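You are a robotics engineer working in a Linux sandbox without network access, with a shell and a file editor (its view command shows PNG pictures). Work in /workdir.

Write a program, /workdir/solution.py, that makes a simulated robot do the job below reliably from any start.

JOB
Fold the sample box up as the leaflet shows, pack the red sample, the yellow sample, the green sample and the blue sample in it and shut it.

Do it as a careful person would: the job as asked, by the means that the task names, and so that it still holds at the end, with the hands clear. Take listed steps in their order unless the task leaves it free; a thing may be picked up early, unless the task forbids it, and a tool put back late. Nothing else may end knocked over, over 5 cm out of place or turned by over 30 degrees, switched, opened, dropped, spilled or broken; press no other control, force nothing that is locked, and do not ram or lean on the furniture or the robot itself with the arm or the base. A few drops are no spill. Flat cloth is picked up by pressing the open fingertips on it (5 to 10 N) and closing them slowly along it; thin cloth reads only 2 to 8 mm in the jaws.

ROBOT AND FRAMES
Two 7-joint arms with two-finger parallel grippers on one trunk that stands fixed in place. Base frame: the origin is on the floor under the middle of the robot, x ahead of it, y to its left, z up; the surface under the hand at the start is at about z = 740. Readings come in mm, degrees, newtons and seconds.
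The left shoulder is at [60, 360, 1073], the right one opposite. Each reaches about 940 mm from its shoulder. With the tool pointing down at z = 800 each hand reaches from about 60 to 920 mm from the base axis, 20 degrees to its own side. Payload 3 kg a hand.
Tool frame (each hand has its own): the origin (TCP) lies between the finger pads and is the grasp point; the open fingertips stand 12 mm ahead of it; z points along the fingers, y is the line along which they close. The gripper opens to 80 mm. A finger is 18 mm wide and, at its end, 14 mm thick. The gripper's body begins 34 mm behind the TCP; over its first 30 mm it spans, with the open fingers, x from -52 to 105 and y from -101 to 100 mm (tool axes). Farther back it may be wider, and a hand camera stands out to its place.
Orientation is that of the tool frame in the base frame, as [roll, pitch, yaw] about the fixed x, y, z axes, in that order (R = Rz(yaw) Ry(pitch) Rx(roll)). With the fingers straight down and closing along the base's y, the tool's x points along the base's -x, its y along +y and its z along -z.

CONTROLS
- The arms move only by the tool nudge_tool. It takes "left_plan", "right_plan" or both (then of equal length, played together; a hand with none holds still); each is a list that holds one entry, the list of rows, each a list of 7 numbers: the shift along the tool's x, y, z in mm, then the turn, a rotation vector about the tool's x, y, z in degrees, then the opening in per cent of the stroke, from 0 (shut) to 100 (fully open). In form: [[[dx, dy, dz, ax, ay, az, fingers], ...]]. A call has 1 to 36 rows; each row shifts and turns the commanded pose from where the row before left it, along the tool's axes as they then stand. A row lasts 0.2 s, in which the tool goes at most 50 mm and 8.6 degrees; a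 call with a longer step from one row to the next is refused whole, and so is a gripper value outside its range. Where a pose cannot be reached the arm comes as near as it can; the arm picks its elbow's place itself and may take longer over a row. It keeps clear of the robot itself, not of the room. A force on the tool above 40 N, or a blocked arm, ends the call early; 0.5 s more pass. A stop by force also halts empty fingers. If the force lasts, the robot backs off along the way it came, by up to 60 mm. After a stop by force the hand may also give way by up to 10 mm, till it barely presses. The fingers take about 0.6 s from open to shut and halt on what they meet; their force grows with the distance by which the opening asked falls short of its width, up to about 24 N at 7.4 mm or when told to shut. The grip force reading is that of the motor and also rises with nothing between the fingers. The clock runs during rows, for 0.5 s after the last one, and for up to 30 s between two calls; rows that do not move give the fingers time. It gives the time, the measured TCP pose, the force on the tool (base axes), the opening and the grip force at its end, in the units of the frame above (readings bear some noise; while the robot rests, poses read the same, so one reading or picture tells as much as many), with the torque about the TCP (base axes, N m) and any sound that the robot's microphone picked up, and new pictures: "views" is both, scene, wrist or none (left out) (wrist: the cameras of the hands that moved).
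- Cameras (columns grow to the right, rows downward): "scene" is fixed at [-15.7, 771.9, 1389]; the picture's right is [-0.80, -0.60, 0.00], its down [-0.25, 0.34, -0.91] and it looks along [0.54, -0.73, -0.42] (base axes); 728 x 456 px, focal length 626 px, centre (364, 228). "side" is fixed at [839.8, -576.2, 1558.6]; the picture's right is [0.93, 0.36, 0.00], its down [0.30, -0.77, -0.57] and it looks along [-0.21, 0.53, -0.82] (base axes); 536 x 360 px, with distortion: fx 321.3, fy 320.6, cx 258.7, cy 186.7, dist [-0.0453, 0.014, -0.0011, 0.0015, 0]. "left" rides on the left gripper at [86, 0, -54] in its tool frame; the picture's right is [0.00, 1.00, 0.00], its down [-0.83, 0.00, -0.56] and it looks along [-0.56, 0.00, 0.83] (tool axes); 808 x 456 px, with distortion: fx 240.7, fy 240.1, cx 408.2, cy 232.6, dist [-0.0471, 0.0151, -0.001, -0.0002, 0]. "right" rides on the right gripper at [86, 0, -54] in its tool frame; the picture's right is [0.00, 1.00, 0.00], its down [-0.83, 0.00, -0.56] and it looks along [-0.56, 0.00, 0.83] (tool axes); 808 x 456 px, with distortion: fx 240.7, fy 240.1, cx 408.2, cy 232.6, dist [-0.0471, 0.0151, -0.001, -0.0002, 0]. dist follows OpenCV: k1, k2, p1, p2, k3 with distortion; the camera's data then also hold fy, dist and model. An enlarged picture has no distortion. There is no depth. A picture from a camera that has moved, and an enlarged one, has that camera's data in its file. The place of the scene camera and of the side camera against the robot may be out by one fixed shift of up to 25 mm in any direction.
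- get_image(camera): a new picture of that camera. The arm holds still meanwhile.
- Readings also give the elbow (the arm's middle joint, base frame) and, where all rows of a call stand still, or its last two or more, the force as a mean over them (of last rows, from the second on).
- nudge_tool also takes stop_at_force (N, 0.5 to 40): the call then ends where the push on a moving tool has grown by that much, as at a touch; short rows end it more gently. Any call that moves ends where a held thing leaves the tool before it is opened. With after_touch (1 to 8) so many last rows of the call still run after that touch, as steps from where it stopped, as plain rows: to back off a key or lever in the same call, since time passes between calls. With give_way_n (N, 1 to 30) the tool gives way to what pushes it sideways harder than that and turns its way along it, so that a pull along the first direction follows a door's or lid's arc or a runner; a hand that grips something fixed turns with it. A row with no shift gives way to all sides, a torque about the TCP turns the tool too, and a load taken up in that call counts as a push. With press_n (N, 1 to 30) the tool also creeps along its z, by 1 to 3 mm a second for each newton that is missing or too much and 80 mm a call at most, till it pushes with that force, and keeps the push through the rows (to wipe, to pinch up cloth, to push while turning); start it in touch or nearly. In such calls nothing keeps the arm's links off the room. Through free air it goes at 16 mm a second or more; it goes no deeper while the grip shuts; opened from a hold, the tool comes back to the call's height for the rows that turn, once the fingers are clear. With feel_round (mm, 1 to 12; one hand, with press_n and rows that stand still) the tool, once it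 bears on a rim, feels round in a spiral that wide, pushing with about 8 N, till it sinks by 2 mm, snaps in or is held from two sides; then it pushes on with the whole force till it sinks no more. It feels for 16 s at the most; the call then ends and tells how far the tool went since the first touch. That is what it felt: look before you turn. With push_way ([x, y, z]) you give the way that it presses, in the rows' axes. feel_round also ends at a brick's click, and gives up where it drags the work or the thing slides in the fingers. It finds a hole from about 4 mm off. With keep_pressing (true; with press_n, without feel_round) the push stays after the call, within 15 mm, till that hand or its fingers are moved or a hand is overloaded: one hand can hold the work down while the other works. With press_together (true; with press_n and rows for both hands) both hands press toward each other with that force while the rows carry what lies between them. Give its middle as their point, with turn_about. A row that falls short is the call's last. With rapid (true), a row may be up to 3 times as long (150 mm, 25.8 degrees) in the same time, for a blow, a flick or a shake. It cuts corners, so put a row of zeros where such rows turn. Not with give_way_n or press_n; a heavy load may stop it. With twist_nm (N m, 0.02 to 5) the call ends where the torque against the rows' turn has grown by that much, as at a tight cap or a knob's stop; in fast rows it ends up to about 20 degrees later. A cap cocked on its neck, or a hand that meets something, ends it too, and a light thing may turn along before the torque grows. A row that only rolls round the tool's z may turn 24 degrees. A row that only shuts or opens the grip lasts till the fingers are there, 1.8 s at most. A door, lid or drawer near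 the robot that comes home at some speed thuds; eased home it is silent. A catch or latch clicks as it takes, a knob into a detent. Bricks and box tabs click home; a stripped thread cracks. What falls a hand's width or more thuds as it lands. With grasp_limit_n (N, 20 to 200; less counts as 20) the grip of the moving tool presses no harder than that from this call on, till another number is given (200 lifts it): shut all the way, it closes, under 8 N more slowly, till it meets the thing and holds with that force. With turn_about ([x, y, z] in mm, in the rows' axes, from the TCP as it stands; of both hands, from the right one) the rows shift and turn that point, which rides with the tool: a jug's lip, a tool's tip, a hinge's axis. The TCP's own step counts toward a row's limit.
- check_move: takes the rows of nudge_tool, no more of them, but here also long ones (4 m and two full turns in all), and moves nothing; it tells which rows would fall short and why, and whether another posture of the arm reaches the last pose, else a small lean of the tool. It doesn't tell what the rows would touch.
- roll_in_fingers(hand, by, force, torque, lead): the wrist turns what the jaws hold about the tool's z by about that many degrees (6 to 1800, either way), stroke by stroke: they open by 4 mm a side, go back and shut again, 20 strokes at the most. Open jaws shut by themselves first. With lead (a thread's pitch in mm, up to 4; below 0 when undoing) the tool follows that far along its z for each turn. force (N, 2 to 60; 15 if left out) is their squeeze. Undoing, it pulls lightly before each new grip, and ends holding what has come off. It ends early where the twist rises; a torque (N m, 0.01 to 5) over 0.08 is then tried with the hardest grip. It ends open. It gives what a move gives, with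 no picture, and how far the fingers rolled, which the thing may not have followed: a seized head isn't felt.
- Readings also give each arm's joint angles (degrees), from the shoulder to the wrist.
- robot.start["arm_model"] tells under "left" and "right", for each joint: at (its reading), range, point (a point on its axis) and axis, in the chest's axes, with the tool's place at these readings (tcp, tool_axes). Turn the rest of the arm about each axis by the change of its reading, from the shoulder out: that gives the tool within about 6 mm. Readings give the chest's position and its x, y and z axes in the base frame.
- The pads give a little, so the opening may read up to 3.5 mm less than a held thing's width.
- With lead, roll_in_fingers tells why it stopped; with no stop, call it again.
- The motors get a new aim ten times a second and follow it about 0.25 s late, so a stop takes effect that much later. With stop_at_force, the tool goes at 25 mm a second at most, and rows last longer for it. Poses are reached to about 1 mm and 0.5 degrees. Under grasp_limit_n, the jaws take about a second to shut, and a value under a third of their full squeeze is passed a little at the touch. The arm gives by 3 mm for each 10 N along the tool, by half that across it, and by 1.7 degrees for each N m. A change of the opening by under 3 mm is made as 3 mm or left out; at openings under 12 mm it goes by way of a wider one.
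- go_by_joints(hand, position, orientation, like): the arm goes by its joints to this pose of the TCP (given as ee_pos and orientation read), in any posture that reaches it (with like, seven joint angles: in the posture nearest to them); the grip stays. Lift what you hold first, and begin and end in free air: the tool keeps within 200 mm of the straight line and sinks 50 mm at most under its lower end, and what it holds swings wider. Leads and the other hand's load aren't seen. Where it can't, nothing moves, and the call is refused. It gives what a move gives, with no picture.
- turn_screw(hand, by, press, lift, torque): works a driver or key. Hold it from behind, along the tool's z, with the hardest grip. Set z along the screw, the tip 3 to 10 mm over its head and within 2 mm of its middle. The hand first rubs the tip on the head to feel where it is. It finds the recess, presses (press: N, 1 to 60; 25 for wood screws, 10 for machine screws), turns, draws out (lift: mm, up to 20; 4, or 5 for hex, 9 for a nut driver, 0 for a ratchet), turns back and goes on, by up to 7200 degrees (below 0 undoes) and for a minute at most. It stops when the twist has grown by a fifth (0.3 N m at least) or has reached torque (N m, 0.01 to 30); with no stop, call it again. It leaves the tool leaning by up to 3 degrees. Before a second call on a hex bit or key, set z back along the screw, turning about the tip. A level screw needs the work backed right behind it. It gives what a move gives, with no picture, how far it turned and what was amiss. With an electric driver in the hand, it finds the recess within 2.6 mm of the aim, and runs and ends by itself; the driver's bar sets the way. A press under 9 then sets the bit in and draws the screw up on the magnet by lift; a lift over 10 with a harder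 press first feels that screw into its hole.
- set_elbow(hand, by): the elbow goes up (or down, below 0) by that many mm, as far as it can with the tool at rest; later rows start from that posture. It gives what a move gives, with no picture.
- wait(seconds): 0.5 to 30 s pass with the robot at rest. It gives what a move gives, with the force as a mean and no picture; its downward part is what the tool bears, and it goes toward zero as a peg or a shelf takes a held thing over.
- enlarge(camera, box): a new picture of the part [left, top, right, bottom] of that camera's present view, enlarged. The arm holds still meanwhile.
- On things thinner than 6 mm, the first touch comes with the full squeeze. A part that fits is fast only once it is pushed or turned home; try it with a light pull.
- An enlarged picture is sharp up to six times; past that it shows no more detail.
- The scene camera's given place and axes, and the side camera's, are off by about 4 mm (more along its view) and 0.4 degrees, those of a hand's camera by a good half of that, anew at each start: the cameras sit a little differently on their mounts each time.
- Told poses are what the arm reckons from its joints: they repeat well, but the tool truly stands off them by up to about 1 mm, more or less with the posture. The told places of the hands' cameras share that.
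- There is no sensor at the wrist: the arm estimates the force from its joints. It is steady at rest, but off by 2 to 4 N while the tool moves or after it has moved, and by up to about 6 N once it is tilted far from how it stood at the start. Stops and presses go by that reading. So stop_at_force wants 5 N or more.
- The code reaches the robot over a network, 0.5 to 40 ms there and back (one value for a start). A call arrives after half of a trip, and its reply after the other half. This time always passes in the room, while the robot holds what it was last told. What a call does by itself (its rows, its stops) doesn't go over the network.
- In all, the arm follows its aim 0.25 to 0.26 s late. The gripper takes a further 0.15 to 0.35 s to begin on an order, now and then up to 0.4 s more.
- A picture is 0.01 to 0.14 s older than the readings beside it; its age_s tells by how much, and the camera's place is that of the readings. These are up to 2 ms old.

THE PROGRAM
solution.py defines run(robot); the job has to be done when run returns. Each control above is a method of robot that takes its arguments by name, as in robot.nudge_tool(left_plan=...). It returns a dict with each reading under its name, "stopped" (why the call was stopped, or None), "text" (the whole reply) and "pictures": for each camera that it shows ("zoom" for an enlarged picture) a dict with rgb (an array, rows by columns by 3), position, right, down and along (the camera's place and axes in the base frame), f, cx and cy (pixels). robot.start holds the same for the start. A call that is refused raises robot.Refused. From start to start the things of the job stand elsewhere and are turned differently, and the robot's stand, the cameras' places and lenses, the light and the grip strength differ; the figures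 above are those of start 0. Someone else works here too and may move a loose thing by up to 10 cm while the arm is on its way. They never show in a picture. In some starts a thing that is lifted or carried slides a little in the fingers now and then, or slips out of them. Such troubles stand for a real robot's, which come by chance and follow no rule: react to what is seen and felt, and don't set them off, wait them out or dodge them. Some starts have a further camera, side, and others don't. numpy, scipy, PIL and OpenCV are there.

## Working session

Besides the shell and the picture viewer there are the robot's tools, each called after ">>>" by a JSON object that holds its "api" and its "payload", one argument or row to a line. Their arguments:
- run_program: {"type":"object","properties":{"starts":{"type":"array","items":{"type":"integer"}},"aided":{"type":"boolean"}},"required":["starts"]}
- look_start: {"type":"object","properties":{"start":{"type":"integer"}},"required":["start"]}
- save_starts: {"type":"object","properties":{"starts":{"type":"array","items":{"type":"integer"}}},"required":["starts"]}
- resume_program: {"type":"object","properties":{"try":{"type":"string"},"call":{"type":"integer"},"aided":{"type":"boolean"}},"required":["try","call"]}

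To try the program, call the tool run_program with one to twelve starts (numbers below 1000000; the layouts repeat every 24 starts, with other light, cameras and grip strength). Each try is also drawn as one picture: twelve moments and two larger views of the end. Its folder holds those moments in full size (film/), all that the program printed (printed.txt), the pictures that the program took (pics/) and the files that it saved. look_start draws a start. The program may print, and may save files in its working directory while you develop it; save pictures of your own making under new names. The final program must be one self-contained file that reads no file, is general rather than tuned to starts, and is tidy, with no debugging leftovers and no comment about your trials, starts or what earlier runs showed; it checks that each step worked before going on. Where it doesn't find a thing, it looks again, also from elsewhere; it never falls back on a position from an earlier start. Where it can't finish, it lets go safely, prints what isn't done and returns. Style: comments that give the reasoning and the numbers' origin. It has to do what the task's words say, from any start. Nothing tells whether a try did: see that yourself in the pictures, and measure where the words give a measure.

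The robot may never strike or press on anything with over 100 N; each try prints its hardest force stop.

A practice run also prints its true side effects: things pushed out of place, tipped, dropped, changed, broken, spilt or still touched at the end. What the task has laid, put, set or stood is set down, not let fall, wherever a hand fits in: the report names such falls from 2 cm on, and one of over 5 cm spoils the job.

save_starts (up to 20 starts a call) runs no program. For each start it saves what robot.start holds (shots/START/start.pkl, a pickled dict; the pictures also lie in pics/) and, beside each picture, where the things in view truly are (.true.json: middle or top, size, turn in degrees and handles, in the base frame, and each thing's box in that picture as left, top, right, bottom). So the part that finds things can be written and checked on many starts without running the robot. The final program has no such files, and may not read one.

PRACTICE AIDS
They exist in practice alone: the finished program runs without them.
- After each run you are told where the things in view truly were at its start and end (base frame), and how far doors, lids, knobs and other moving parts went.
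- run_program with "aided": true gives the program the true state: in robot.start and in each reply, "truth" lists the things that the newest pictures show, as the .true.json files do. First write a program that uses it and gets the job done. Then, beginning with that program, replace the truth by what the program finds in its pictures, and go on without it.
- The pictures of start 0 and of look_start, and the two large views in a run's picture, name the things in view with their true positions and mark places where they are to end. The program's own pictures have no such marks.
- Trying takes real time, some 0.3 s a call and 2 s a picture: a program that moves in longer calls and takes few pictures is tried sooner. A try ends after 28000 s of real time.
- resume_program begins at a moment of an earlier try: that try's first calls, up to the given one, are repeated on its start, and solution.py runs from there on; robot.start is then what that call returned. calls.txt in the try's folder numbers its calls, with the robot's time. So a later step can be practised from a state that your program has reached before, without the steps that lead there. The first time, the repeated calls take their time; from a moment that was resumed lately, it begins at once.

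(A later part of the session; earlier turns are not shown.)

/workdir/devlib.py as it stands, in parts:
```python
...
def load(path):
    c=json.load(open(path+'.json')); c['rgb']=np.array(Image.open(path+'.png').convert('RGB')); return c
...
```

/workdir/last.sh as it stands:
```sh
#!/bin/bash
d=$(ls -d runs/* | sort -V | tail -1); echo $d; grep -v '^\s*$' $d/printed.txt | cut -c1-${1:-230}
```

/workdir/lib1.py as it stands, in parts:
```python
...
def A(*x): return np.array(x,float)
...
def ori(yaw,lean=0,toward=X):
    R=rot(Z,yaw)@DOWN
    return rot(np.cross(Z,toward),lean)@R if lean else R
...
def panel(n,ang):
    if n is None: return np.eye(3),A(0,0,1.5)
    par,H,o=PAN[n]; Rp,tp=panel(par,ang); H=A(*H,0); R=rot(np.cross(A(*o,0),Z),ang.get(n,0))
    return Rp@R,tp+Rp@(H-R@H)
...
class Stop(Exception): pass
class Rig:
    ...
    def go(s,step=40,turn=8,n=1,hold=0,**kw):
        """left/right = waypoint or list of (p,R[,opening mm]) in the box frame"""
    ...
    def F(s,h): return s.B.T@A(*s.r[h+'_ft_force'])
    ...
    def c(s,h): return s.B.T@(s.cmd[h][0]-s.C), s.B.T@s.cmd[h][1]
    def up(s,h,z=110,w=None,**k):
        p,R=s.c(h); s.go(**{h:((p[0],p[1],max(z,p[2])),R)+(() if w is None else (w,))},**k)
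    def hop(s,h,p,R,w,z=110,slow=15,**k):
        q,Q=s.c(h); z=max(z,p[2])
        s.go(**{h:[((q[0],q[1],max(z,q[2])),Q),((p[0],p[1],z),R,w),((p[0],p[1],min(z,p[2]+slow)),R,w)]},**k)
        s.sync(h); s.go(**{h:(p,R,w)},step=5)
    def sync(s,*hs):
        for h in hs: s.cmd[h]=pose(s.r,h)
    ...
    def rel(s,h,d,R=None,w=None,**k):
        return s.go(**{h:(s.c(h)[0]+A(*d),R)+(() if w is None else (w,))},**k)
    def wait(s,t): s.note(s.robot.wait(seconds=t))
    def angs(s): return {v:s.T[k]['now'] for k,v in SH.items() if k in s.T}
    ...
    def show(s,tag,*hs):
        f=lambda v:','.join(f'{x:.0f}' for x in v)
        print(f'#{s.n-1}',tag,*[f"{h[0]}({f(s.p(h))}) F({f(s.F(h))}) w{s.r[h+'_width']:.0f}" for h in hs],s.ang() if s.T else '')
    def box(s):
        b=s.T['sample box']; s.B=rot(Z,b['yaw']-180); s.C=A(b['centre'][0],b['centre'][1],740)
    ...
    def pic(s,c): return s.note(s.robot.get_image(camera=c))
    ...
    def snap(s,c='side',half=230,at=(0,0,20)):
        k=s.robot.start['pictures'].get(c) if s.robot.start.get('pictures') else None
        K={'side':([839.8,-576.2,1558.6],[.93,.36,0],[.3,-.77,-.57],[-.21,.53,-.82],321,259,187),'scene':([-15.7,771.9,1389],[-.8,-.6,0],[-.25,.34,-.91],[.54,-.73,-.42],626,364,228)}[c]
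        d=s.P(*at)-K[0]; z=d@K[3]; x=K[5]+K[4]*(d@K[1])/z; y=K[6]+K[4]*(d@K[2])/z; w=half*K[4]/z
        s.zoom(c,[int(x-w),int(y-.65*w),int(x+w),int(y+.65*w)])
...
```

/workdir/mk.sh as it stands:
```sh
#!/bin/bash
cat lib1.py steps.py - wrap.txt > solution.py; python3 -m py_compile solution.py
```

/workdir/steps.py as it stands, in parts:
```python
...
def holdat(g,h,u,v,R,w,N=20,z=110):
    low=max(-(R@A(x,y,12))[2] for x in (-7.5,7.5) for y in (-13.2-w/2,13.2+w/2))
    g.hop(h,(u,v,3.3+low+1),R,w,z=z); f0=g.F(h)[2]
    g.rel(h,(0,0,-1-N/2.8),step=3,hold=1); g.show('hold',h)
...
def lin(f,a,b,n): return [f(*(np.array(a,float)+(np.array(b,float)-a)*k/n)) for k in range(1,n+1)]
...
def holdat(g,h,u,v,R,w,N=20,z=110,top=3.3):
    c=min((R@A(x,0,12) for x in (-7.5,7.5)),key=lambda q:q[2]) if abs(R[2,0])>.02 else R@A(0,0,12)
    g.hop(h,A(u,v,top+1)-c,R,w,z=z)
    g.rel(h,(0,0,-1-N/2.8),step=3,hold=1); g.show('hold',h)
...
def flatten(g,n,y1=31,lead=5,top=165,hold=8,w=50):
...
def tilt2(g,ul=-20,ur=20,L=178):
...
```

```bash
cd /workdir
cat >> steps.py <<'E'
def lidpt(be,li,s,lean,u=0):
    R=ori(90,lean,-Y); Rp,tp=panel('LID',{'BW':be,'LID':li}); K=Rp@A(u,-117.2-s,-1.5)+tp; n=Rp@Z
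    return (K-R@A(0,0,12)-n*7.5*abs(n@R[:,0]),R,0)
def shut3(g,fl):
    V=dict(views='wrist'); H='right'
    R=ori(-90,25,Y); c=R@A(-8.75,0,12)
    f=lambda v,z:(A(0,v,z)-c,R,80)
    g.hop('left',*f(68,58),z=100); g.go(left=[f(68,45)],step=3,**V); g.show('hold','left')
    p,Rr,_=lidpt(38,0,100,60); g.up(H,220); g.go(right=(p+A(0,-40,100),Rr,0)); g.go(right=(p+A(0,-35,5),Rr,0),step=20); g.sync(H)
    g.go(right=(p,Rr,0),step=10,**V); g.show('under',H)
    g.go(right=lin(lidpt,(38,0,100,60),(88,8,95,30),8),step=12,**V); g.show('up',H)
    g.go(right=lin(lidpt,(88,8,95,30),(90.5,58,95,30),6),step=12,**V); g.show('58',H,'left')
    g.go(left=[f(68,56),f(90,62)],step=5,**V); g.show('lifted','left')
    g.go(right=lin(lidpt,(90.5,58,95,30),(90.5,69,95,30),2),step=6,**V); g.show('69',H)
    def tip(a):
        Rp,tp=panel('FL',{'BW':90.5,'LID':69,'FL':a}); q=Rp@A(0,-286.9,-1.5)+tp
        return f(q[1]-1.2,q[2]-2.7)
    g.go(left=tip(fl),step=4,**V); g.show('touch','left')
    g.go(left=lin(tip,(fl,),(102,),5),step=3,hold=1,**V); g.show('tucked','left')
    for a in (75,81):
        g.go(right=lidpt(90,a,95,30),step=4,hold=1,**V); g.show(f'{a}',H,'left')
        if g.F(H)[2]>15: raise Stop('jam')
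    g.go(left=(g.c('left')[0]+A(0,30,10),None),step=10,**V); g.show('left off','left')
    g.go(left=(g.c('left')[0]+A(0,60,60),None),step=20)
    for a in (86,90,93,96):
        g.go(right=lidpt(90,a,95,30),step=4,hold=1,**V); g.show(f'{a}',H)
        if g.F(H)[2]>12: break
    g.wait(8)
    for a in (92,88,80):
        g.go(right=lidpt(90,a,95,30),step=4,hold=1,**V); g.show(f'rel {a}',H)
    g.rel(H,(0,-50,80),step=10,**V); g.show('off',H); g.wait(30); g.pic(H); g.show('later',H); g.snap()
E
./mk.sh <<'E'
def run(robot):
    g=Rig(robot); V=dict(views='wrist'); g.g['left']=80; g.g['right']=50
    g.only=('BW','LID','NW','FWG','FL')
    flatten(g,'FL',y1=44,lead=2,top=126); g.up('left',100,**V); g.box()
    tilt2(g); g.pic('left'); g.box(); g.dec=1
    shut3(g,g.angs()['FL'])
E
```

```text
(no output)
```

>>> {"api": "resume_program", "payload": {
  "try": "runs/052_start0",
  "call": 243,
  "aided": true
}}

```text
start 0: the program ran to its end; ended at 688 s after 56 calls; force stops 0; side effects: sample box lid is still touched; picture: runs/059_start0/film.png
truly, at the start (base frame, mm): sample box middle [660.0, -165.0, 741.0], turned 176.0 degrees; red sample middle [561.0, 61.0, 755.0], turned 115.0 degrees; sample box inside top [660.0, -167.0, 743.0], turned 176.0 degrees; yellow sample middle [805.0, 85.0, 755.0], turned 39.0 degrees; green sample middle [733.0, 71.0, 755.0], turned -105.0 degrees; blue sample middle [659.0, 139.0, 755.0], turned -146.0 degrees; sample box back wall middle [653.0, -260.0, 741.0], turned to -0.0 degrees (shut 90.0, open 0.0); sample box right back ear middle [540.0, -251.0, 741.0], turned to 0.0 degrees (shut 90.0, open 0.0); sample box lid middle [647.0, -348.0, 741.0], turned to 0.0 degrees (shut 90.0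, open 0.0); sample box right lid wing middle [543.0, -344.0, 741.0], turned to 0.0 degrees (shut 90.0, open 0.0); sample box right side middle [546.0, -158.0, 741.0], turned to 0.0 degrees (shut 90.0, open 0.0); sample box left back ear middle [767.0, -267.0, 741.0], turned to 0.0 degrees (shut 90.0, open 0.0); sample box lid flap middle [641.0, -433.0, 741.0], turned to 0.0 degrees (shut 90.0, open 0.0); sample box left lid wing middle [751.0, -358.0, 741.0], turned to 0.0 degrees (shut 90.0, open 0.0); sample box left side middle [774.0, -173.0, 741.0], turned to 0.0 degrees (shut 90.0, open 0.0); sample box front wall middle [667.0, -71.0, 741.0], turned to -0.0 degrees (shut 90.0, open 0.0)
truly, at the end (base frame, mm): sample box middle [615.0, -158.0, 741.0], turned 178.0 degrees; red sample middle [561.0, 61.0, 755.0], turned 115.0 degrees; sample box inside top [614.0, -160.0, 743.0], turned 178.0 degrees; yellow sample middle [805.0, 85.0, 755.0], turned 39.0 degrees; green sample middle [733.0, 71.0, 755.0], turned -105.0 degrees; blue sample middle [662.0, 144.0, 755.0], turned -147.0 degrees; sample box lid flap middle [614.0, -180.0, 913.0], turned to -18.4 degrees (shut 90.0, open 0.0); sample box lid middle [612.0, -218.0, 838.0], turned to 59.5 degrees (shut 90.0, open 0.0); sample box left lid wing middle [698.0, -205.0, 832.0], turned to 97.5 degrees (shut 90.0, open 0.0); sample box right lid wing middle [528.0, -198.0, 832.0], turned to 96.2 degrees (shut 90.0, open 0.0); sample box wall top middle [617.0, -90.0, 787.0], turned to 85.4 degrees (shut 90.0, open 0.0); sample box front wall middle [617.0, -86.0, 764.0], turned to 89.4 degrees (shut 90.0, open 0.0); sample box inner wall middle [617.0, -94.0, 765.0], turned to 93.7 degrees (shut 90.0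, open 0.0); sample box back wall middle [611.0, -241.0, 761.0], turned to 61.1 degrees (shut 90.0, open 0.0); sample box left back ear middle [678.0, -230.0, 764.0], turned to 87.2 degrees (shut 90.0, open 0.0); sample box right back ear middle [546.0, -225.0, 764.0], turned to 87.2 degrees (shut 90.0, open 0.0)
truly, parts that move: sample box back wall turns from 90 (shut) to 0 (open) degrees: -0 at the start, -0 to 90.5 on the way, 61.1 at the end; sample box right back ear turns from 90 (shut) to 0 (open) degrees: 0 at the start, 0 to 90 on the way, 87.2 at the end; sample box lid turns from 90 (shut) to 0 (open) degrees: 0 at the start, 0 to 92.1 on the way, 59.5 at the end; sample box right lid wing turns from 90 (shut) to 0 (open) degrees: 0 at the start, 0 to 96.3 on the way, 96.2 at the end; sample box right side turns from 90 (shut) to 0 (open) degrees: 0 at the start, 0 to 89.2 on the way, 89.2 at the end; sample box left back ear turns from 90 (shut) to 0 (open) degrees: 0 at the start, 0 to 87.2 on the way, 87.2 at the end; sample box lid flap turns from 90 (shut) to 0 (open) degrees: 0 at the start, -87.4 to 143.7 on the way, -18.4 at the end; sample box left lid wing turns from 90 (shut) to 0 (open) degrees: 0 at the start, 0 to 97.6 on the way, 97.5 at the end
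```

```bash
cd /workdir; ./last.sh
```

```text
runs/059_start0
#2 at r(0,-266,58) F(-0,-0,-2) w50 BW4 LID3 FL54 |616,-166,0 y178 t0
#3 90 r(-0,-225,41) F(-0,-5,-0) w51 LID1 FL91 FWG98 |616,-166,0 y178 t0
#4 120 r(0,-212,38) F(-1,-4,-1) w51 LID1 FL121 NW96 FWG98 |616,-166,0 y178 t0
#5 145 r(0,-204,30) F(-0,-4,1) w51 FL144 NW96 FWG98 |616,-166,0 y178 t0
#6 top r(-0,-209,36) F(1,-3,-0) w51 FL128 NW96 FWG98 |616,-166,0 y178 t0
#9 off r(-0,-237,121) F(-1,1,-1) w50 BW5 LID3 FL73 |615,-166,0 y178 t0
#13 pinched l(-20,69,40) F(-1,0,-1) w10 LID4 FL73 NW96 FWG98 |613,-166,1 y178 t0
#14 tilted l(-20,79,39) F(-1,-1,-1) w10 LID4 FL73 NW96 FWG98 |613,-162,18 y178 t14
   J [-40.3, 31.7, 27.7, 116.3, 32.8, 50.2, -37.8]
#17 under r(20,-193,99) F(-0,-2,-0) w80 BW6 LID6 FL107 NW96 FWG98 |613,-162,17 y178 t13
#18 hooked r(20,-160,147) F(0,-1,-2) w80 BW23 LID8 FL91 NW96 FWG98 |613,-162,17 y178 t13
#19 flat l(-20,67,39) F(1,3,-0) w10 LID12 FL73 NW96 FWG98 |614,-166,1 y178 t0
#21 97 r(21,-30,192) F(1,-2,-2) w80 LID16 FL73 NW96 FWG98 |614,-167,0 y178 t0
   J [-27.1, 22.4, 37.2, 120.6, 41.1, 41.9, -21.9]
#24 45 r(20,-170,136) F(0,-1,0) w80 LID7 FL73 NW96 FWG98 |614,-167,0 y178 t0
#25 out r(20,-214,233) F(0,-2,-2) w80 BW43 FL73 |614,-167,0 y178 t0
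#31 hold l(0,81,57) F(-3,-0,9) w79 LID6.9 FL73.2 |614,-168,0 y178 t0
#35 under r(-0,-202,90) F(1,-1,-1) w0 LID6.9 FL73.2 NW96.3 FWG97.6 |614,-168,1 y178 t0
#36 up r(0,-77,153) F(0,-3,-2) w0 LID12.8 FL73.2 NW96.3 FWG97.6 |614,-168,1 y178 t0
#37 58 r(3,-6,115) F(-2,-19,14) w0 l(4,90,54) F(-1,18,2) w80 BW89.1 LID52.2 FL49.4 NW96.3 FWG97.5 |618,-164,0 y178 t0
#38 lifted l(0,104,68) F(-0,0,-2) w80 BW90.5 LID55.9 FL2.6 NW96.3 FWG97.5 |615,-161,0 y178 t0
#39 69 r(-0,10,94) F(1,-0,3) w0 BW90.5 LID66.3 FL-39.7 NW96.3 FWG97.5 |615,-161,0 y178 t0
#40 touch l(0,90,68) F(-0,2,-1) w80 BW89.6 LID68.1 FL-62.2 NW96.3 FWG97.5 |615,-162,0 y178 t0
#41 tucked l(1,73,63) F(-1,3,3) w80 BW87.5 LID70.9 FL-87.4 NW96.3 FWG97.5 |615,-164,0 y178 t0
#42 75 r(1,13,85) F(1,-0,-0) w0 l(0,73,60) F(-0,0,-2) w80 BW86.7 LID79.2 FL-40.2 NW96.2 FWG97.5 |615,-171,0 y178 t0
#43 81 r(-0,15,76) F(1,-0,-0) w0 l(0,73,60) F(-1,0,-2) w80 BW88.1 LID83.8 FL-47.0 NW96.2 FWG97.5 |614,-172,0 y178 t0
#44 left off l(-0,101,70) F(-2,-1,-3) w80 BW88.5 LID83.7 FL-18.5 NW96.2 FWG97.5 |614,-172,0 y178 t0
#46 86 r(0,16,68) F(1,-0,-1) w0 BW89.6 LID87.4 FL-18.5 NW96.2 FWG97.5 |614,-173,0 y178 t0
#47 90 r(0,17,64) F(0,-0,6) w0 BW90.4 LID88.7 FL-19.5 NW96.2 FWG97.5 |614,-172,0 y178 t0
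#48 93 r(0,17,63) F(-3,-1,14) w0 BW90.3 LID89.5 FL-40.6 NW96.2 FWG97.5 |614,-172,0 y178 t0
#50 rel 92 r(1,16,61) F(-2,-3,7) w0 BW88.8 LID92.1 FL-52.8 NW96.2 FWG97.5 |615,-172,0 y178 t0
#51 rel 88 r(0,17,65) F(-0,-0,-1) w0 BW87.5 LID91.2 FL-18.6 NW96.2 FWG97.5 |614,-171,0 y178 t0
#52 rel 80 r(0,15,77) F(1,-1,0) w0 BW86.4 LID84.5 FL-18.5 NW96.2 FWG97.5 |614,-169,0 y178 t0
#53 off r(0,-35,157) F(-0,-1,-1) w0 BW61.2 LID59.4 FL-18.4 NW96.2 FWG97.5 |615,-158,0 y178 t0
#55 later r(0,-34,156) F(-0,-1,-1) w0 BW61.1 LID59.5 FL-18.4 NW96.2 FWG97.5 |615,-158,0 y178 t0
```

```bash
cd /workdir; python3 - <<'E'
s=open('steps.py').read()
i=s.rindex("def shut3")
t=s[i:]
t=t.replace("g.hop('left',*f(68,58),z=100); g.go(left=[f(68,45)],step=3,**V); g.show('hold','left')","holdat(g,'left',0,70,ori(-90,45,Y),80,N=20,z=100,top=48.5)")
t=t.replace("g.go(left=[f(68,56),f(90,62)],step=5,**V)","g.rel('left',(0,0,11),step=4); g.rel('left',(0,40,0),step=10); g.go(left=f(95,62),step=5,**V)")
open('steps.py','w').write(s[:i]+t)
E
./mk.sh <<'E'
def run(robot):
    g=Rig(robot); V=dict(views='wrist'); g.g['left']=50; g.g['right']=80
    g.only=('BW','LID','NW','FWG','FL'); g.dec=1
    shut3(g,73)
E
grep -n "" runs/059_start0/calls.txt | sed -n 268,274p | cut -c1-150
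```

```text
268:268 603.2 s nudge_tool
269:269 605.4 s nudge_tool
270:270 606.3 s nudge_tool
271:271 606.3 s get_image
272:272 610.3 s nudge_tool
273:273 611.4 s nudge_tool
274:274 612.9 s nudge_tool
```

>>> {"api": "resume_program", "payload": {
  "try": "runs/059_start0",
  "call": 271,
  "aided": true
}}

```text
start 0: the program ran to its end; ended at 695 s after 31 calls; force stops 0; side effects: none; picture: runs/060_start0/film.png
truly, at the start (base frame, mm): sample box middle [660.0, -165.0, 741.0], turned 176.0 degrees; red sample middle [561.0, 61.0, 755.0], turned 115.0 degrees; sample box inside top [660.0, -167.0, 743.0], turned 176.0 degrees; yellow sample middle [805.0, 85.0, 755.0], turned 39.0 degrees; green sample middle [733.0, 71.0, 755.0], turned -105.0 degrees; blue sample middle [659.0, 139.0, 755.0], turned -146.0 degrees; sample box back wall middle [653.0, -260.0, 741.0], turned to -0.0 degrees (shut 90.0, open 0.0); sample box right back ear middle [540.0, -251.0, 741.0], turned to 0.0 degrees (shut 90.0, open 0.0); sample box lid middle [647.0, -348.0, 741.0], turned to 0.0 degrees (shut 90.0, open 0.0); sample box right lid wing middle [543.0, -344.0, 741.0], turned to 0.0 degrees (shut 90.0, open 0.0); sample box right side middle [546.0, -158.0, 741.0], turned to 0.0 degrees (shut 90.0, open 0.0); sample box left back ear middle [767.0, -267.0, 741.0], turned to 0.0 degrees (shut 90.0, open 0.0); sample box lid flap middle [641.0, -433.0, 741.0], turned to 0.0 degrees (shut 90.0, open 0.0); sample box left lid wing middle [751.0, -358.0, 741.0], turned to 0.0 degrees (shut 90.0, open 0.0); sample box left side middle [774.0, -173.0, 741.0], turned to 0.0 degrees (shut 90.0, open 0.0); sample box front wall middle [667.0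, -71.0, 741.0], turned to -0.0 degrees (shut 90.0, open 0.0)
truly, at the end (base frame, mm): sample box middle [615.0, -169.0, 741.0], turned 178.0 degrees; red sample middle [561.0, 61.0, 755.0], turned 115.0 degrees; yellow sample middle [805.0, 85.0, 755.0], turned 39.0 degrees; green sample middle [733.0, 71.0, 755.0], turned -105.0 degrees; blue sample middle [662.0, 144.0, 755.0], turned -147.0 degrees; sample box lid middle [615.0, -175.0, 783.0], turned to 94.4 degrees (shut 90.0, open 0.0); sample box wall top middle [617.0, -100.0, 787.0], turned to 85.3 degrees (shut 90.0, open 0.0); sample box back wall middle [613.0, -241.0, 764.0], turned to 88.3 degrees (shut 90.0, open 0.0); sample box front wall middle [617.0, -97.0, 764.0], turned to 89.4 degrees (shut 90.0, open 0.0); sample box inner wall middle [617.0, -104.0, 765.0], turned to 93.8 degrees (shut 90.0, open 0.0); sample box lid flap middle [617.0, -108.0, 762.0], turned to 85.4 degrees (shut 90.0, open 0.0); sample box left back ear middle [679.0, -239.0, 764.0], turned to 89.4 degrees (shut 90.0, open 0.0); sample box right lid wing middle [530.0, -171.0, 766.0], turned to 96.2 degrees (shut 90.0, open 0.0); sample box left lid wing middle [700.0, -175.0, 766.0], turned to 97.5 degrees (shut 90.0, open 0.0); sample box right side middle [523.0, -166.0, 764.0], turned to 89.6 degrees (shut 90.0, open 0.0); sample box left side middle [707.0, -171.0, 764.0], turned to 89.6 degrees (shut 90.0, open 0.0)
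truly, parts that move: sample box back wall turns from 90 (shut) to 0 (open) degrees: -0 at the start, -0 to 90.6 on the way, 88.3 at the end; sample box right back ear turns from 90 (shut) to 0 (open) degrees: 0 at the start, 0 to 90 on the way, 89.7 at the end; sample box lid turns from 90 (shut) to 0 (open) degrees: 0 at the start, 0 to 94.4 on the way, 94.4 at the end; sample box right lid wing turns from 90 (shut) to 0 (open) degrees: 0 at the start, 0 to 96.3 on the way, 96.2 at the end; sample box right side turns from 90 (shut) to 0 (open) degrees: 0 at the start, 0 to 89.6 on the way, 89.6 at the end; sample box left back ear turns from 90 (shut) to 0 (open) degrees: 0 at the start, 0 to 89.4 on the way, 89.4 at the end; sample box lid flap turns from 90 (shut) to 0 (open) degrees: 0 at the start, 0 to 143.7 on the way, 85.4 at the end; sample box left lid wing turns from 90 (shut) to 0 (open) degrees: 0 at the start, 0 to 97.6 on the way, 97.5 at the end
```

```bash
cd /workdir; ./last.sh
```

```text
runs/060_start0
#3 hold l(-0,73,63) F(-6,-1,15) w80 LID6.9 FL73.2 |614,-168,0 y178 t0
#7 under r(-1,-203,90) F(1,-1,-1) w0 LID6.9 FL73.2 NW96.3 FWG97.6 |614,-168,0 y178 t0
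#8 up r(-1,-77,152) F(3,-1,-3) w0 LID12.8 FL73.2 NW96.3 FWG97.6 |614,-168,1 y178 t0
#9 58 r(-1,2,107) F(-1,-2,-1) w0 l(0,73,63) F(-4,-1,15) w80 BW90.6 LID58.2 FL73.2 NW96.3 FWG97.5 |614,-168,1 y178 t0
#12 lifted l(-0,109,68) F(-1,-2,-0) w80 BW90.5 LID57.6 FL73.2 NW96.3 FWG97.5 |615,-166,0 y178 t0
#13 69 r(-0,10,92) F(1,-1,1) w0 BW90.5 LID68.8 FL73.2 NW96.3 FWG97.5 |615,-165,0 y178 t0
#14 touch l(-0,90,69) F(-0,1,-2) w80 BW90.2 LID68.7 FL74.6 NW96.3 FWG97.5 |615,-165,0 y178 t0
#15 tucked l(-0,74,62) F(-1,3,-2) w80 BW90.5 LID68.5 FL102.9 NW96.3 FWG97.5 |615,-165,0 y178 t0
#16 75 r(-1,12,84) F(-1,-2,-1) w0 l(0,73,61) F(-2,3,-1) w80 BW90.5 LID74.9 FL105.1 NW96.3 FWG97.5 |614,-166,0 y178 t0
#17 81 r(-0,14,75) F(-0,-2,-0) w0 l(0,73,61) F(-1,2,-2) w80 BW90.2 LID82.0 FL95.5 NW96.3 FWG97.5 |614,-170,0 y178 t0
#18 left off l(-0,102,72) F(-0,0,-2) w80 BW89.5 LID82.9 FL94.5 NW96.3 FWG97.5 |615,-170,1 y178 t0
#20 86 r(-0,16,67) F(0,-1,-0) w0 BW88.3 LID89.3 FL90.1 NW96.2 FWG97.5 |615,-169,0 y178 t0
#21 90 r(-0,16,61) F(1,-0,1) w0 BW88.6 LID92.6 FL87.3 NW96.2 FWG97.5 |615,-169,0 y178 t0
#22 93 r(-1,17,58) F(-1,-0,6) w0 BW88.8 LID94.0 FL85.9 NW96.2 FWG97.5 |615,-169,0 y178 t0
#23 96 r(-1,17,58) F(-5,-1,18) w0 BW88.8 LID94.1 FL85.8 NW96.2 FWG97.5 |615,-169,0 y178 t0
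#25 rel 92 r(-1,16,59) F(-0,-1,4) w0 BW88.4 LID94.4 FL85.4 NW96.2 FWG97.5 |615,-169,0 y178 t0
#26 rel 88 r(-0,16,64) F(-0,0,-1) w0 BW88.3 LID94.4 FL85.4 NW96.2 FWG97.5 |615,-169,0 y178 t0
#27 rel 80 r(0,14,76) F(-0,0,-1) w0 BW88.3 LID94.4 FL85.4 NW96.2 FWG97.5 |615,-169,0 y178 t0
#28 off r(0,-35,156) F(1,-2,-3) w0 BW88.3 LID94.4 FL85.4 NW96.2 FWG97.5 |615,-169,0 y178 t0
#30 later r(0,-35,156) F(1,-2,-3) w0 BW88.3 LID94.4 FL85.4 NW96.2 FWG97.5 |615,-169,0 y178 t0
```

```bash
cd /workdir
cat devlib.py ortho.py lay.py; python3 - <<'E'
import pickle,json,glob,numpy as np
for s in range(24):
    d=pickle.load(open(f'shots/{s}/start.pkl','rb'))
    T={}
    for f in glob.glob(f'shots/{s}/pics/*.true.json'):
        j=json.load(open(f))
        for t in (j if isinstance(j,list) else j['things']): T[t['name']]=t
    b=T['sample box']
    y=(b['yaw']%360)-180
    c,sn=np.cos(np.radians(y)),np.sin(np.radians(y))
    out=[]
    for k in ('red','yellow','green','blue'):
        t=T.get(k+' sample')
        out.append('%4d,%4d'%tuple(t['centre'][:2]) if t else '?')
    print(s,[round(x) for x in d['chest position']],round(np.degrees(np.arctan2(d['chest axes'][0][1],d['chest axes'][0][0])),1),'side' in d['pictures'],b['centre'][:2],b['size'],y,'|',' | '.join(out), T['red sample']['size'], [k for k in T if 'sample' not in k])
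print(d.keys())
E
```

```text
import numpy as np, cv2, json
from PIL import Image
def load(path):
    c=json.load(open(path+'.json')); c['rgb']=np.array(Image.open(path+'.png').convert('RGB')); return c
def project(c,P):
    P=np.asarray(P,float); d=P-np.array(c['position'])
    z=d@np.array(c['along']); x=d@np.array(c['right'])/z; y=d@np.array(c['down'])/z
    if c.get('dist') is not None:
        k1,k2,p1,p2,k3=c['dist']; r2=x*x+y*y; s=1+k1*r2+k2*r2*r2+k3*r2**3
        x,y=x*s+2*p1*x*y+p2*(r2+2*x*x), y*s+p1*(r2+2*y*y)+2*p2*x*y
    return np.stack([c['cx']+c['f']*x,c['cy']+c.get('fy',c['f'])*y],-1)
import numpy as np, cv2, json, glob, sys
from devlib import *
def truth(s):
    d={}
    for f in glob.glob(f'shots/{s}/pics/*.true.json'):
        for t in json.load(open(f))['things']: d[t['name']]=t
    return d
def ortho(c,x0=400,x1=1100,y0=-700,y1=400,res=2.5,z=740):
    xs=np.arange(x1,x0,-res); ys=np.arange(y1,y0,-res)
    P=np.stack(np.meshgrid(xs,ys,indexing='ij')+(np.full((len(xs),len(ys)),z),),-1) if isinstance(np.meshgrid(xs,ys),tuple) else np.stack(np.meshgrid(xs,ys,indexing='ij')+[np.full((len(xs),len(ys)),z)],-1)
    q=project(c,P).astype(np.float32)
    d=(P-np.array(c['position'])); zz=d@np.array(c['along']); r=np.linalg.norm(d,axis=-1)
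    im=cv2.remap(c['rgb'],q[...,0],q[...,1],cv2.INTER_LINEAR)
    im[zz<0.35*r]=0
    return im
if __name__=='__main__':
    tiles=[]
    for s in map(int,sys.argv[1:]):
        f=glob.glob(f'shots/{s}/pics/*_right.png')[0][:-4]
        im=ortho(load(f)).copy()
        for x in range(400,1100,100): cv2.line(im,(0,int((1100-x)/2.5)),(8,int((1100-x)/2.5)),(255,0,0)); cv2.putText(im,str(x),(8,int((1100-x)/2.5)+4),0,0.35,(255,0,0))
        cv2.putText(im,str(s),(400,20),0,0.6,(255,0,0),2)
        cv2.line(im,(160,270),(160,280),(255,0,0),2)
        tiles.append(im)
    while len(tiles)%4: tiles.append(tiles[0]*0)
    cv2.imwrite('v/o.png',np.vstack([np.hstack(tiles[i:i+4]) for i in range(0,len(tiles),4)])[...,::-1])
import numpy as np, cv2, glob, sys
from ortho import *
def tile(s,res=3.0,x0=400,x1=1000,y0=-700,y1=450):
    ims=[]
    for cam in ('right','left'):
        f=glob.glob(f'shots/{s}/pics/*_{cam}.png')[0][:-4]
        ims.append(ortho(load(f),x0,x1,y0,y1,res).copy())
    im=ims[0]; k=int((y1-50)/res); im[:,:k]=ims[1][:,:k]
    px=lambda x,y:(int((y1-y)/res),int((x1-x)/res))
    for sh,c in ((360,(255,0,0)),(-360,(0,0,255))):
        cv2.circle(im,px(60,sh),int(798/res),c,1)
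    for n,t in truth(s).items():
        if n.endswith(' sample'):
            b=cv2.boxPoints(((t['centre'][0],t['centre'][1]),(72,25),t['yaw']))
            cv2.polylines(im,[np.array([px(*p) for p in b])],True,(0,0,0),1)
    cv2.putText(im,str(s),(5,20),0,0.6,(255,255,0),2)
    return im
tiles=[tile(int(s)) for s in sys.argv[1:]]
while len(tiles)%4: tiles.append(tiles[0]*0)
cv2.imwrite('v/o.png',np.vstack([np.hstack(tiles[i:i+4]) for i in range(0,len(tiles),4)])[...,::-1])
0 [0, 0, 1073] 0.0 True [660.0, -165.0] [183.0, 143.0, 3.0] -4.0 |  561,  61 |  805,  85 |  733,  71 |  659, 139 [72.0, 25.0, 31.0] []
1 [0, 0, 1073] 0.0 True [636.0, -224.0] [183.0, 143.0, 3.0] 10.0 |  534,  48 |  719,  43 |  640,  13 |  730, 108 [72.0, 25.0, 31.0] ['leaflet']
2 [0, 0, 1073] 0.0 True [629.0, -302.0] [183.0, 143.0, 3.0] 16.0 |  556,  10 |  594, -89 |  769,-119 |  848, -84 [72.0, 25.0, 31.0] ['piston needle']
3 [0, 0, 1073] 0.0 True [643.0, -192.0] [183.0, 143.0, 3.0] -24.0 |  565,  -1 |  761,  11 |  755, 111 |  595,  72 [72.0, 25.0, 31.0] ['leaflet', 'piston needle']
4 [0, 0, 1073] 0.0 True [725.0, -115.0] [183.0, 143.0, 3.0] 13.0 |  603, 107 |  762, 138 |  630, 212 |  922, 167 [72.0, 25.0, 31.0] ['piston needle', 'blue bonnet', 'needle stand']
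5 [0, 0, 1073] 0.0 True [679.0, -192.0] [183.0, 143.0, 3.0] 10.0 |  829,  -5 |  731,  60 |  731, 161 |  842,  92 [72.0, 25.0, 31.0] ['piston needle', 'valve spring']
6 [0, 0, 1073] 0.0 True [663.0, -309.0] [183.0, 143.0, 3.0] -15.0 |  542,  30 |  631,  20 |  535, -83 |  639, -72 [72.0, 25.0, 31.0] ['piston needle', 'valve spring']
7 [0, 0, 1073] 0.0 True [676.0, -297.0] [183.0, 143.0, 3.0] -25.0 |  578, -58 |  649,  12 |  805,  23 |  795, -80 [72.0, 25.0, 31.0] ['leaflet', 'piston needle', 'blue bonnet']
8 [0, 0, 1073] 0.0 True [650.0, -245.0] [183.0, 143.0, 3.0] 11.0 |  660,  96 |  591, -15 |  753, -14 |  871,  40 [72.0, 25.0, 31.0] ['piston needle', 'leaflet', 'valve spring', 'needle stand']
9 [0, 0, 1073] 0.0 True [703.0, -107.0] [183.0, 143.0, 3.0] -6.0 |  743, 130 |  667, 237 |  567, 121 |  820, 129 [72.0, 25.0, 31.0] []
10 [0, 0, 1073] 0.0 True [651.0, -215.0] [183.0, 143.0, 3.0] -4.0 |  590,  57 |  539, -41 |  696,  89 |  703,  21 [72.0, 25.0, 31.0] ['leaflet', 'piston needle', 'blue bonnet']
11 [0, 0, 1073] 0.0 True [699.0, -31.0] [183.0, 143.0, 3.0] -15.0 |  600, 188 |  681, 185 |  916, 159 |  762, 209 [72.0, 25.0, 31.0] ['piston needle', 'valve spring']
12 [0, 0, 1073] 0.0 True [665.0, -275.0] [183.0, 143.0, 3.0] -2.0 |  569, -59 |  895,-137 |  636, -43 |  739, -36 [72.0, 25.0, 31.0] ['leaflet', 'piston needle']
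13 [0, 0, 1073] 0.0 True [686.0, -272.0] [183.0, 143.0, 3.0] -11.0 |  631, -23 |  768, -55 |  836,-105 |  709,  37 [72.0, 25.0, 31.0] ['piston needle', 'valve spring', 'needle stand']
14 [0, 0, 1073] 0.0 True [630.0, -238.0] [183.0, 143.0, 3.0] -8.0 |  576, 124 |  766, -29 |  759,  37 |  662,  53 [72.0, 25.0, 31.0] ['leaflet']
15 [0, 0, 1073] 0.0 True [685.0, -258.0] [183.0, 143.0, 3.0] -10.0 |  594, -10 |  529, -41 |  714,   4 |  812,  24 [72.0, 25.0, 31.0] ['piston needle', 'leaflet', 'needle stand']
16 [0, 0, 1073] 0.0 True [714.0, -124.0] [183.0, 143.0, 3.0] 1.0 |  554, 130 |  894,  58 |  542,  24 |  835,  68 [72.0, 25.0, 31.0] ['piston needle', 'valve spring', 'needle stand']
17 [0, 0, 1073] 0.0 True [708.0, -108.0] [183.0, 143.0, 3.0] 1.0 |  612, 122 |  747, 193 |  734, 108 |  834,  86 [72.0, 25.0, 31.0] ['piston needle', 'valve spring', 'needle stand', 'blue bonnet', 'valve seat']
18 [0, 0, 1073] 0.0 True [658.0, -235.0] [183.0, 143.0, 3.0] 12.0 |  591,  36 |  831,  70 |  641, 122 |  699,  -8 [72.0, 25.0, 31.0] ['leaflet']
19 [0, 0, 1073] 0.0 True [735.0, -197.0] [183.0, 143.0, 3.0] 1.0 |  679,  60 |  595, 101 |  831,  22 |  783, 117 [72.0, 25.0, 31.0] ['piston needle', 'needle stand', 'blue bonnet', 'leaflet']
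20 [0, 0, 1073] 0.0 True [707.0, -303.0] [183.0, 143.0, 3.0] -4.0 |  565,-110 |  817, -70 |  649, -30 |  753,  34 [72.0, 25.0, 31.0] ['piston needle', 'leaflet', 'blue bonnet', 'needle stand', 'valve spring']
21 [0, 0, 1073] 0.0 True [618.0, -189.0] [183.0, 143.0, 3.0] 7.0 |  558,  70 |  729,  37 |  649,  96 |  807, 133 [72.0, 25.0, 31.0] ['piston needle', 'valve spring', 'needle stand']
22 [0, 0, 1073] 0.0 True [701.0, -83.0] [183.0, 143.0, 3.0] 2.0 |  676, 169 |  572, 238 |  559, 108 |  786, 134 [72.0, 25.0, 31.0] ['piston needle', 'valve spring', 'needle stand']
23 [0, 0, 1073] 0.0 True [671.0, -198.0] [183.0, 143.0, 3.0] 6.0 |  742, 179 |  668,  96 |  585, 175 |  727,  21 [72.0, 25.0, 31.0] ['piston needle', 'valve spring']
dict_keys(['stopped', 'text', 't', 'left_ee_pos', 'left_orientation', 'left_ft_force', 'left_moment', 'left_width', 'left_gripper_force', 'left_joint angles', 'left_elbow', 'right_ee_pos', 'right_orientation', 'right_ft_force', 'right_moment', 'right_width', 'right_gripper_force', 'right_joint angles', 'right_elbow', 'chest position', 'chest axes', 'pictures', 'arm_model'])
```

```bash
cd /workdir; python3 lay.py 2 6 7 20 12 13 11 4
```

```text
(no output)
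```

View /workdir/v/o.png

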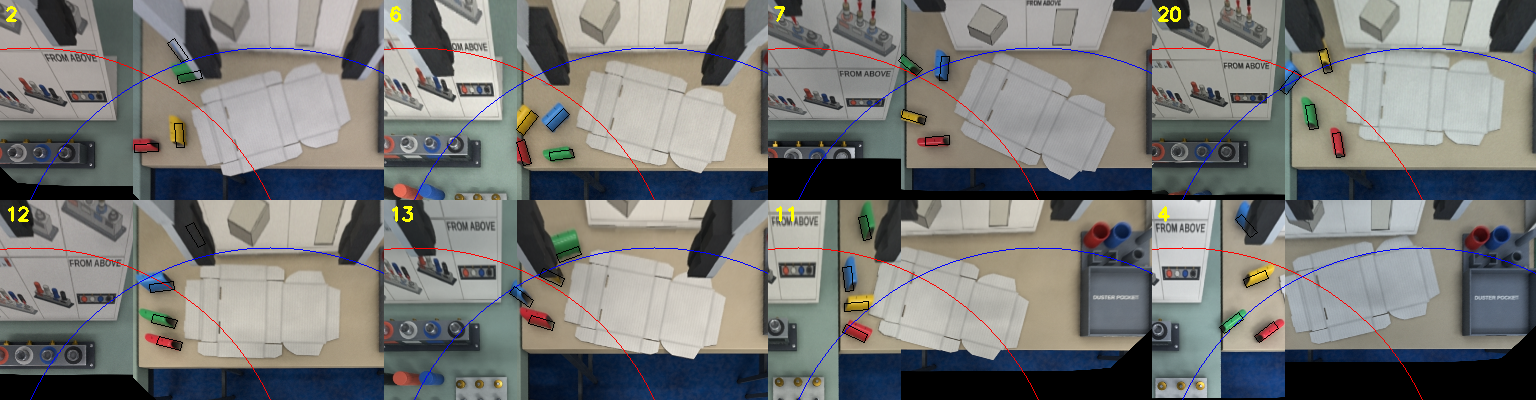

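```bash
cd /workdir; ls runs/060_start0/pics | grep png | tr '\n' ' '; python3 - <<'E'
import cv2,glob,numpy as np
fs=sorted(glob.glob('runs/060_start0/pics/*.png'))
a=cv2.imread([f for f in fs if 'zoom' in f][-1]); 
b=cv2.imread([f for f in fs if 'right' in f][-1]); c=cv2.imread([f for f in fs if 'left' in f][0])
d=cv2.imread(sorted(glob.glob('runs/059_start0/pics/*left.png'))[-8])
print(a.shape,b.shape)
a=cv2.resize(a,(808,456))
cv2.imwrite('v/t.png',np.vstack([np.hstack([a,b]),np.hstack([c,d])]))
E
```

```text
333_left.png 340_right.png 341_right.png 342_right.png 345_left.png 347_right.png 348_left.png 349_left.png 350_right.png 351_right.png 352_left.png 354_right.png 355_right.png 356_right.png 357_right.png 359_right.png 360_right.png 361_right.png 362_right.png 365_right.png 366_zoom.png (357, 536, 3) (456, 808, 3)
```

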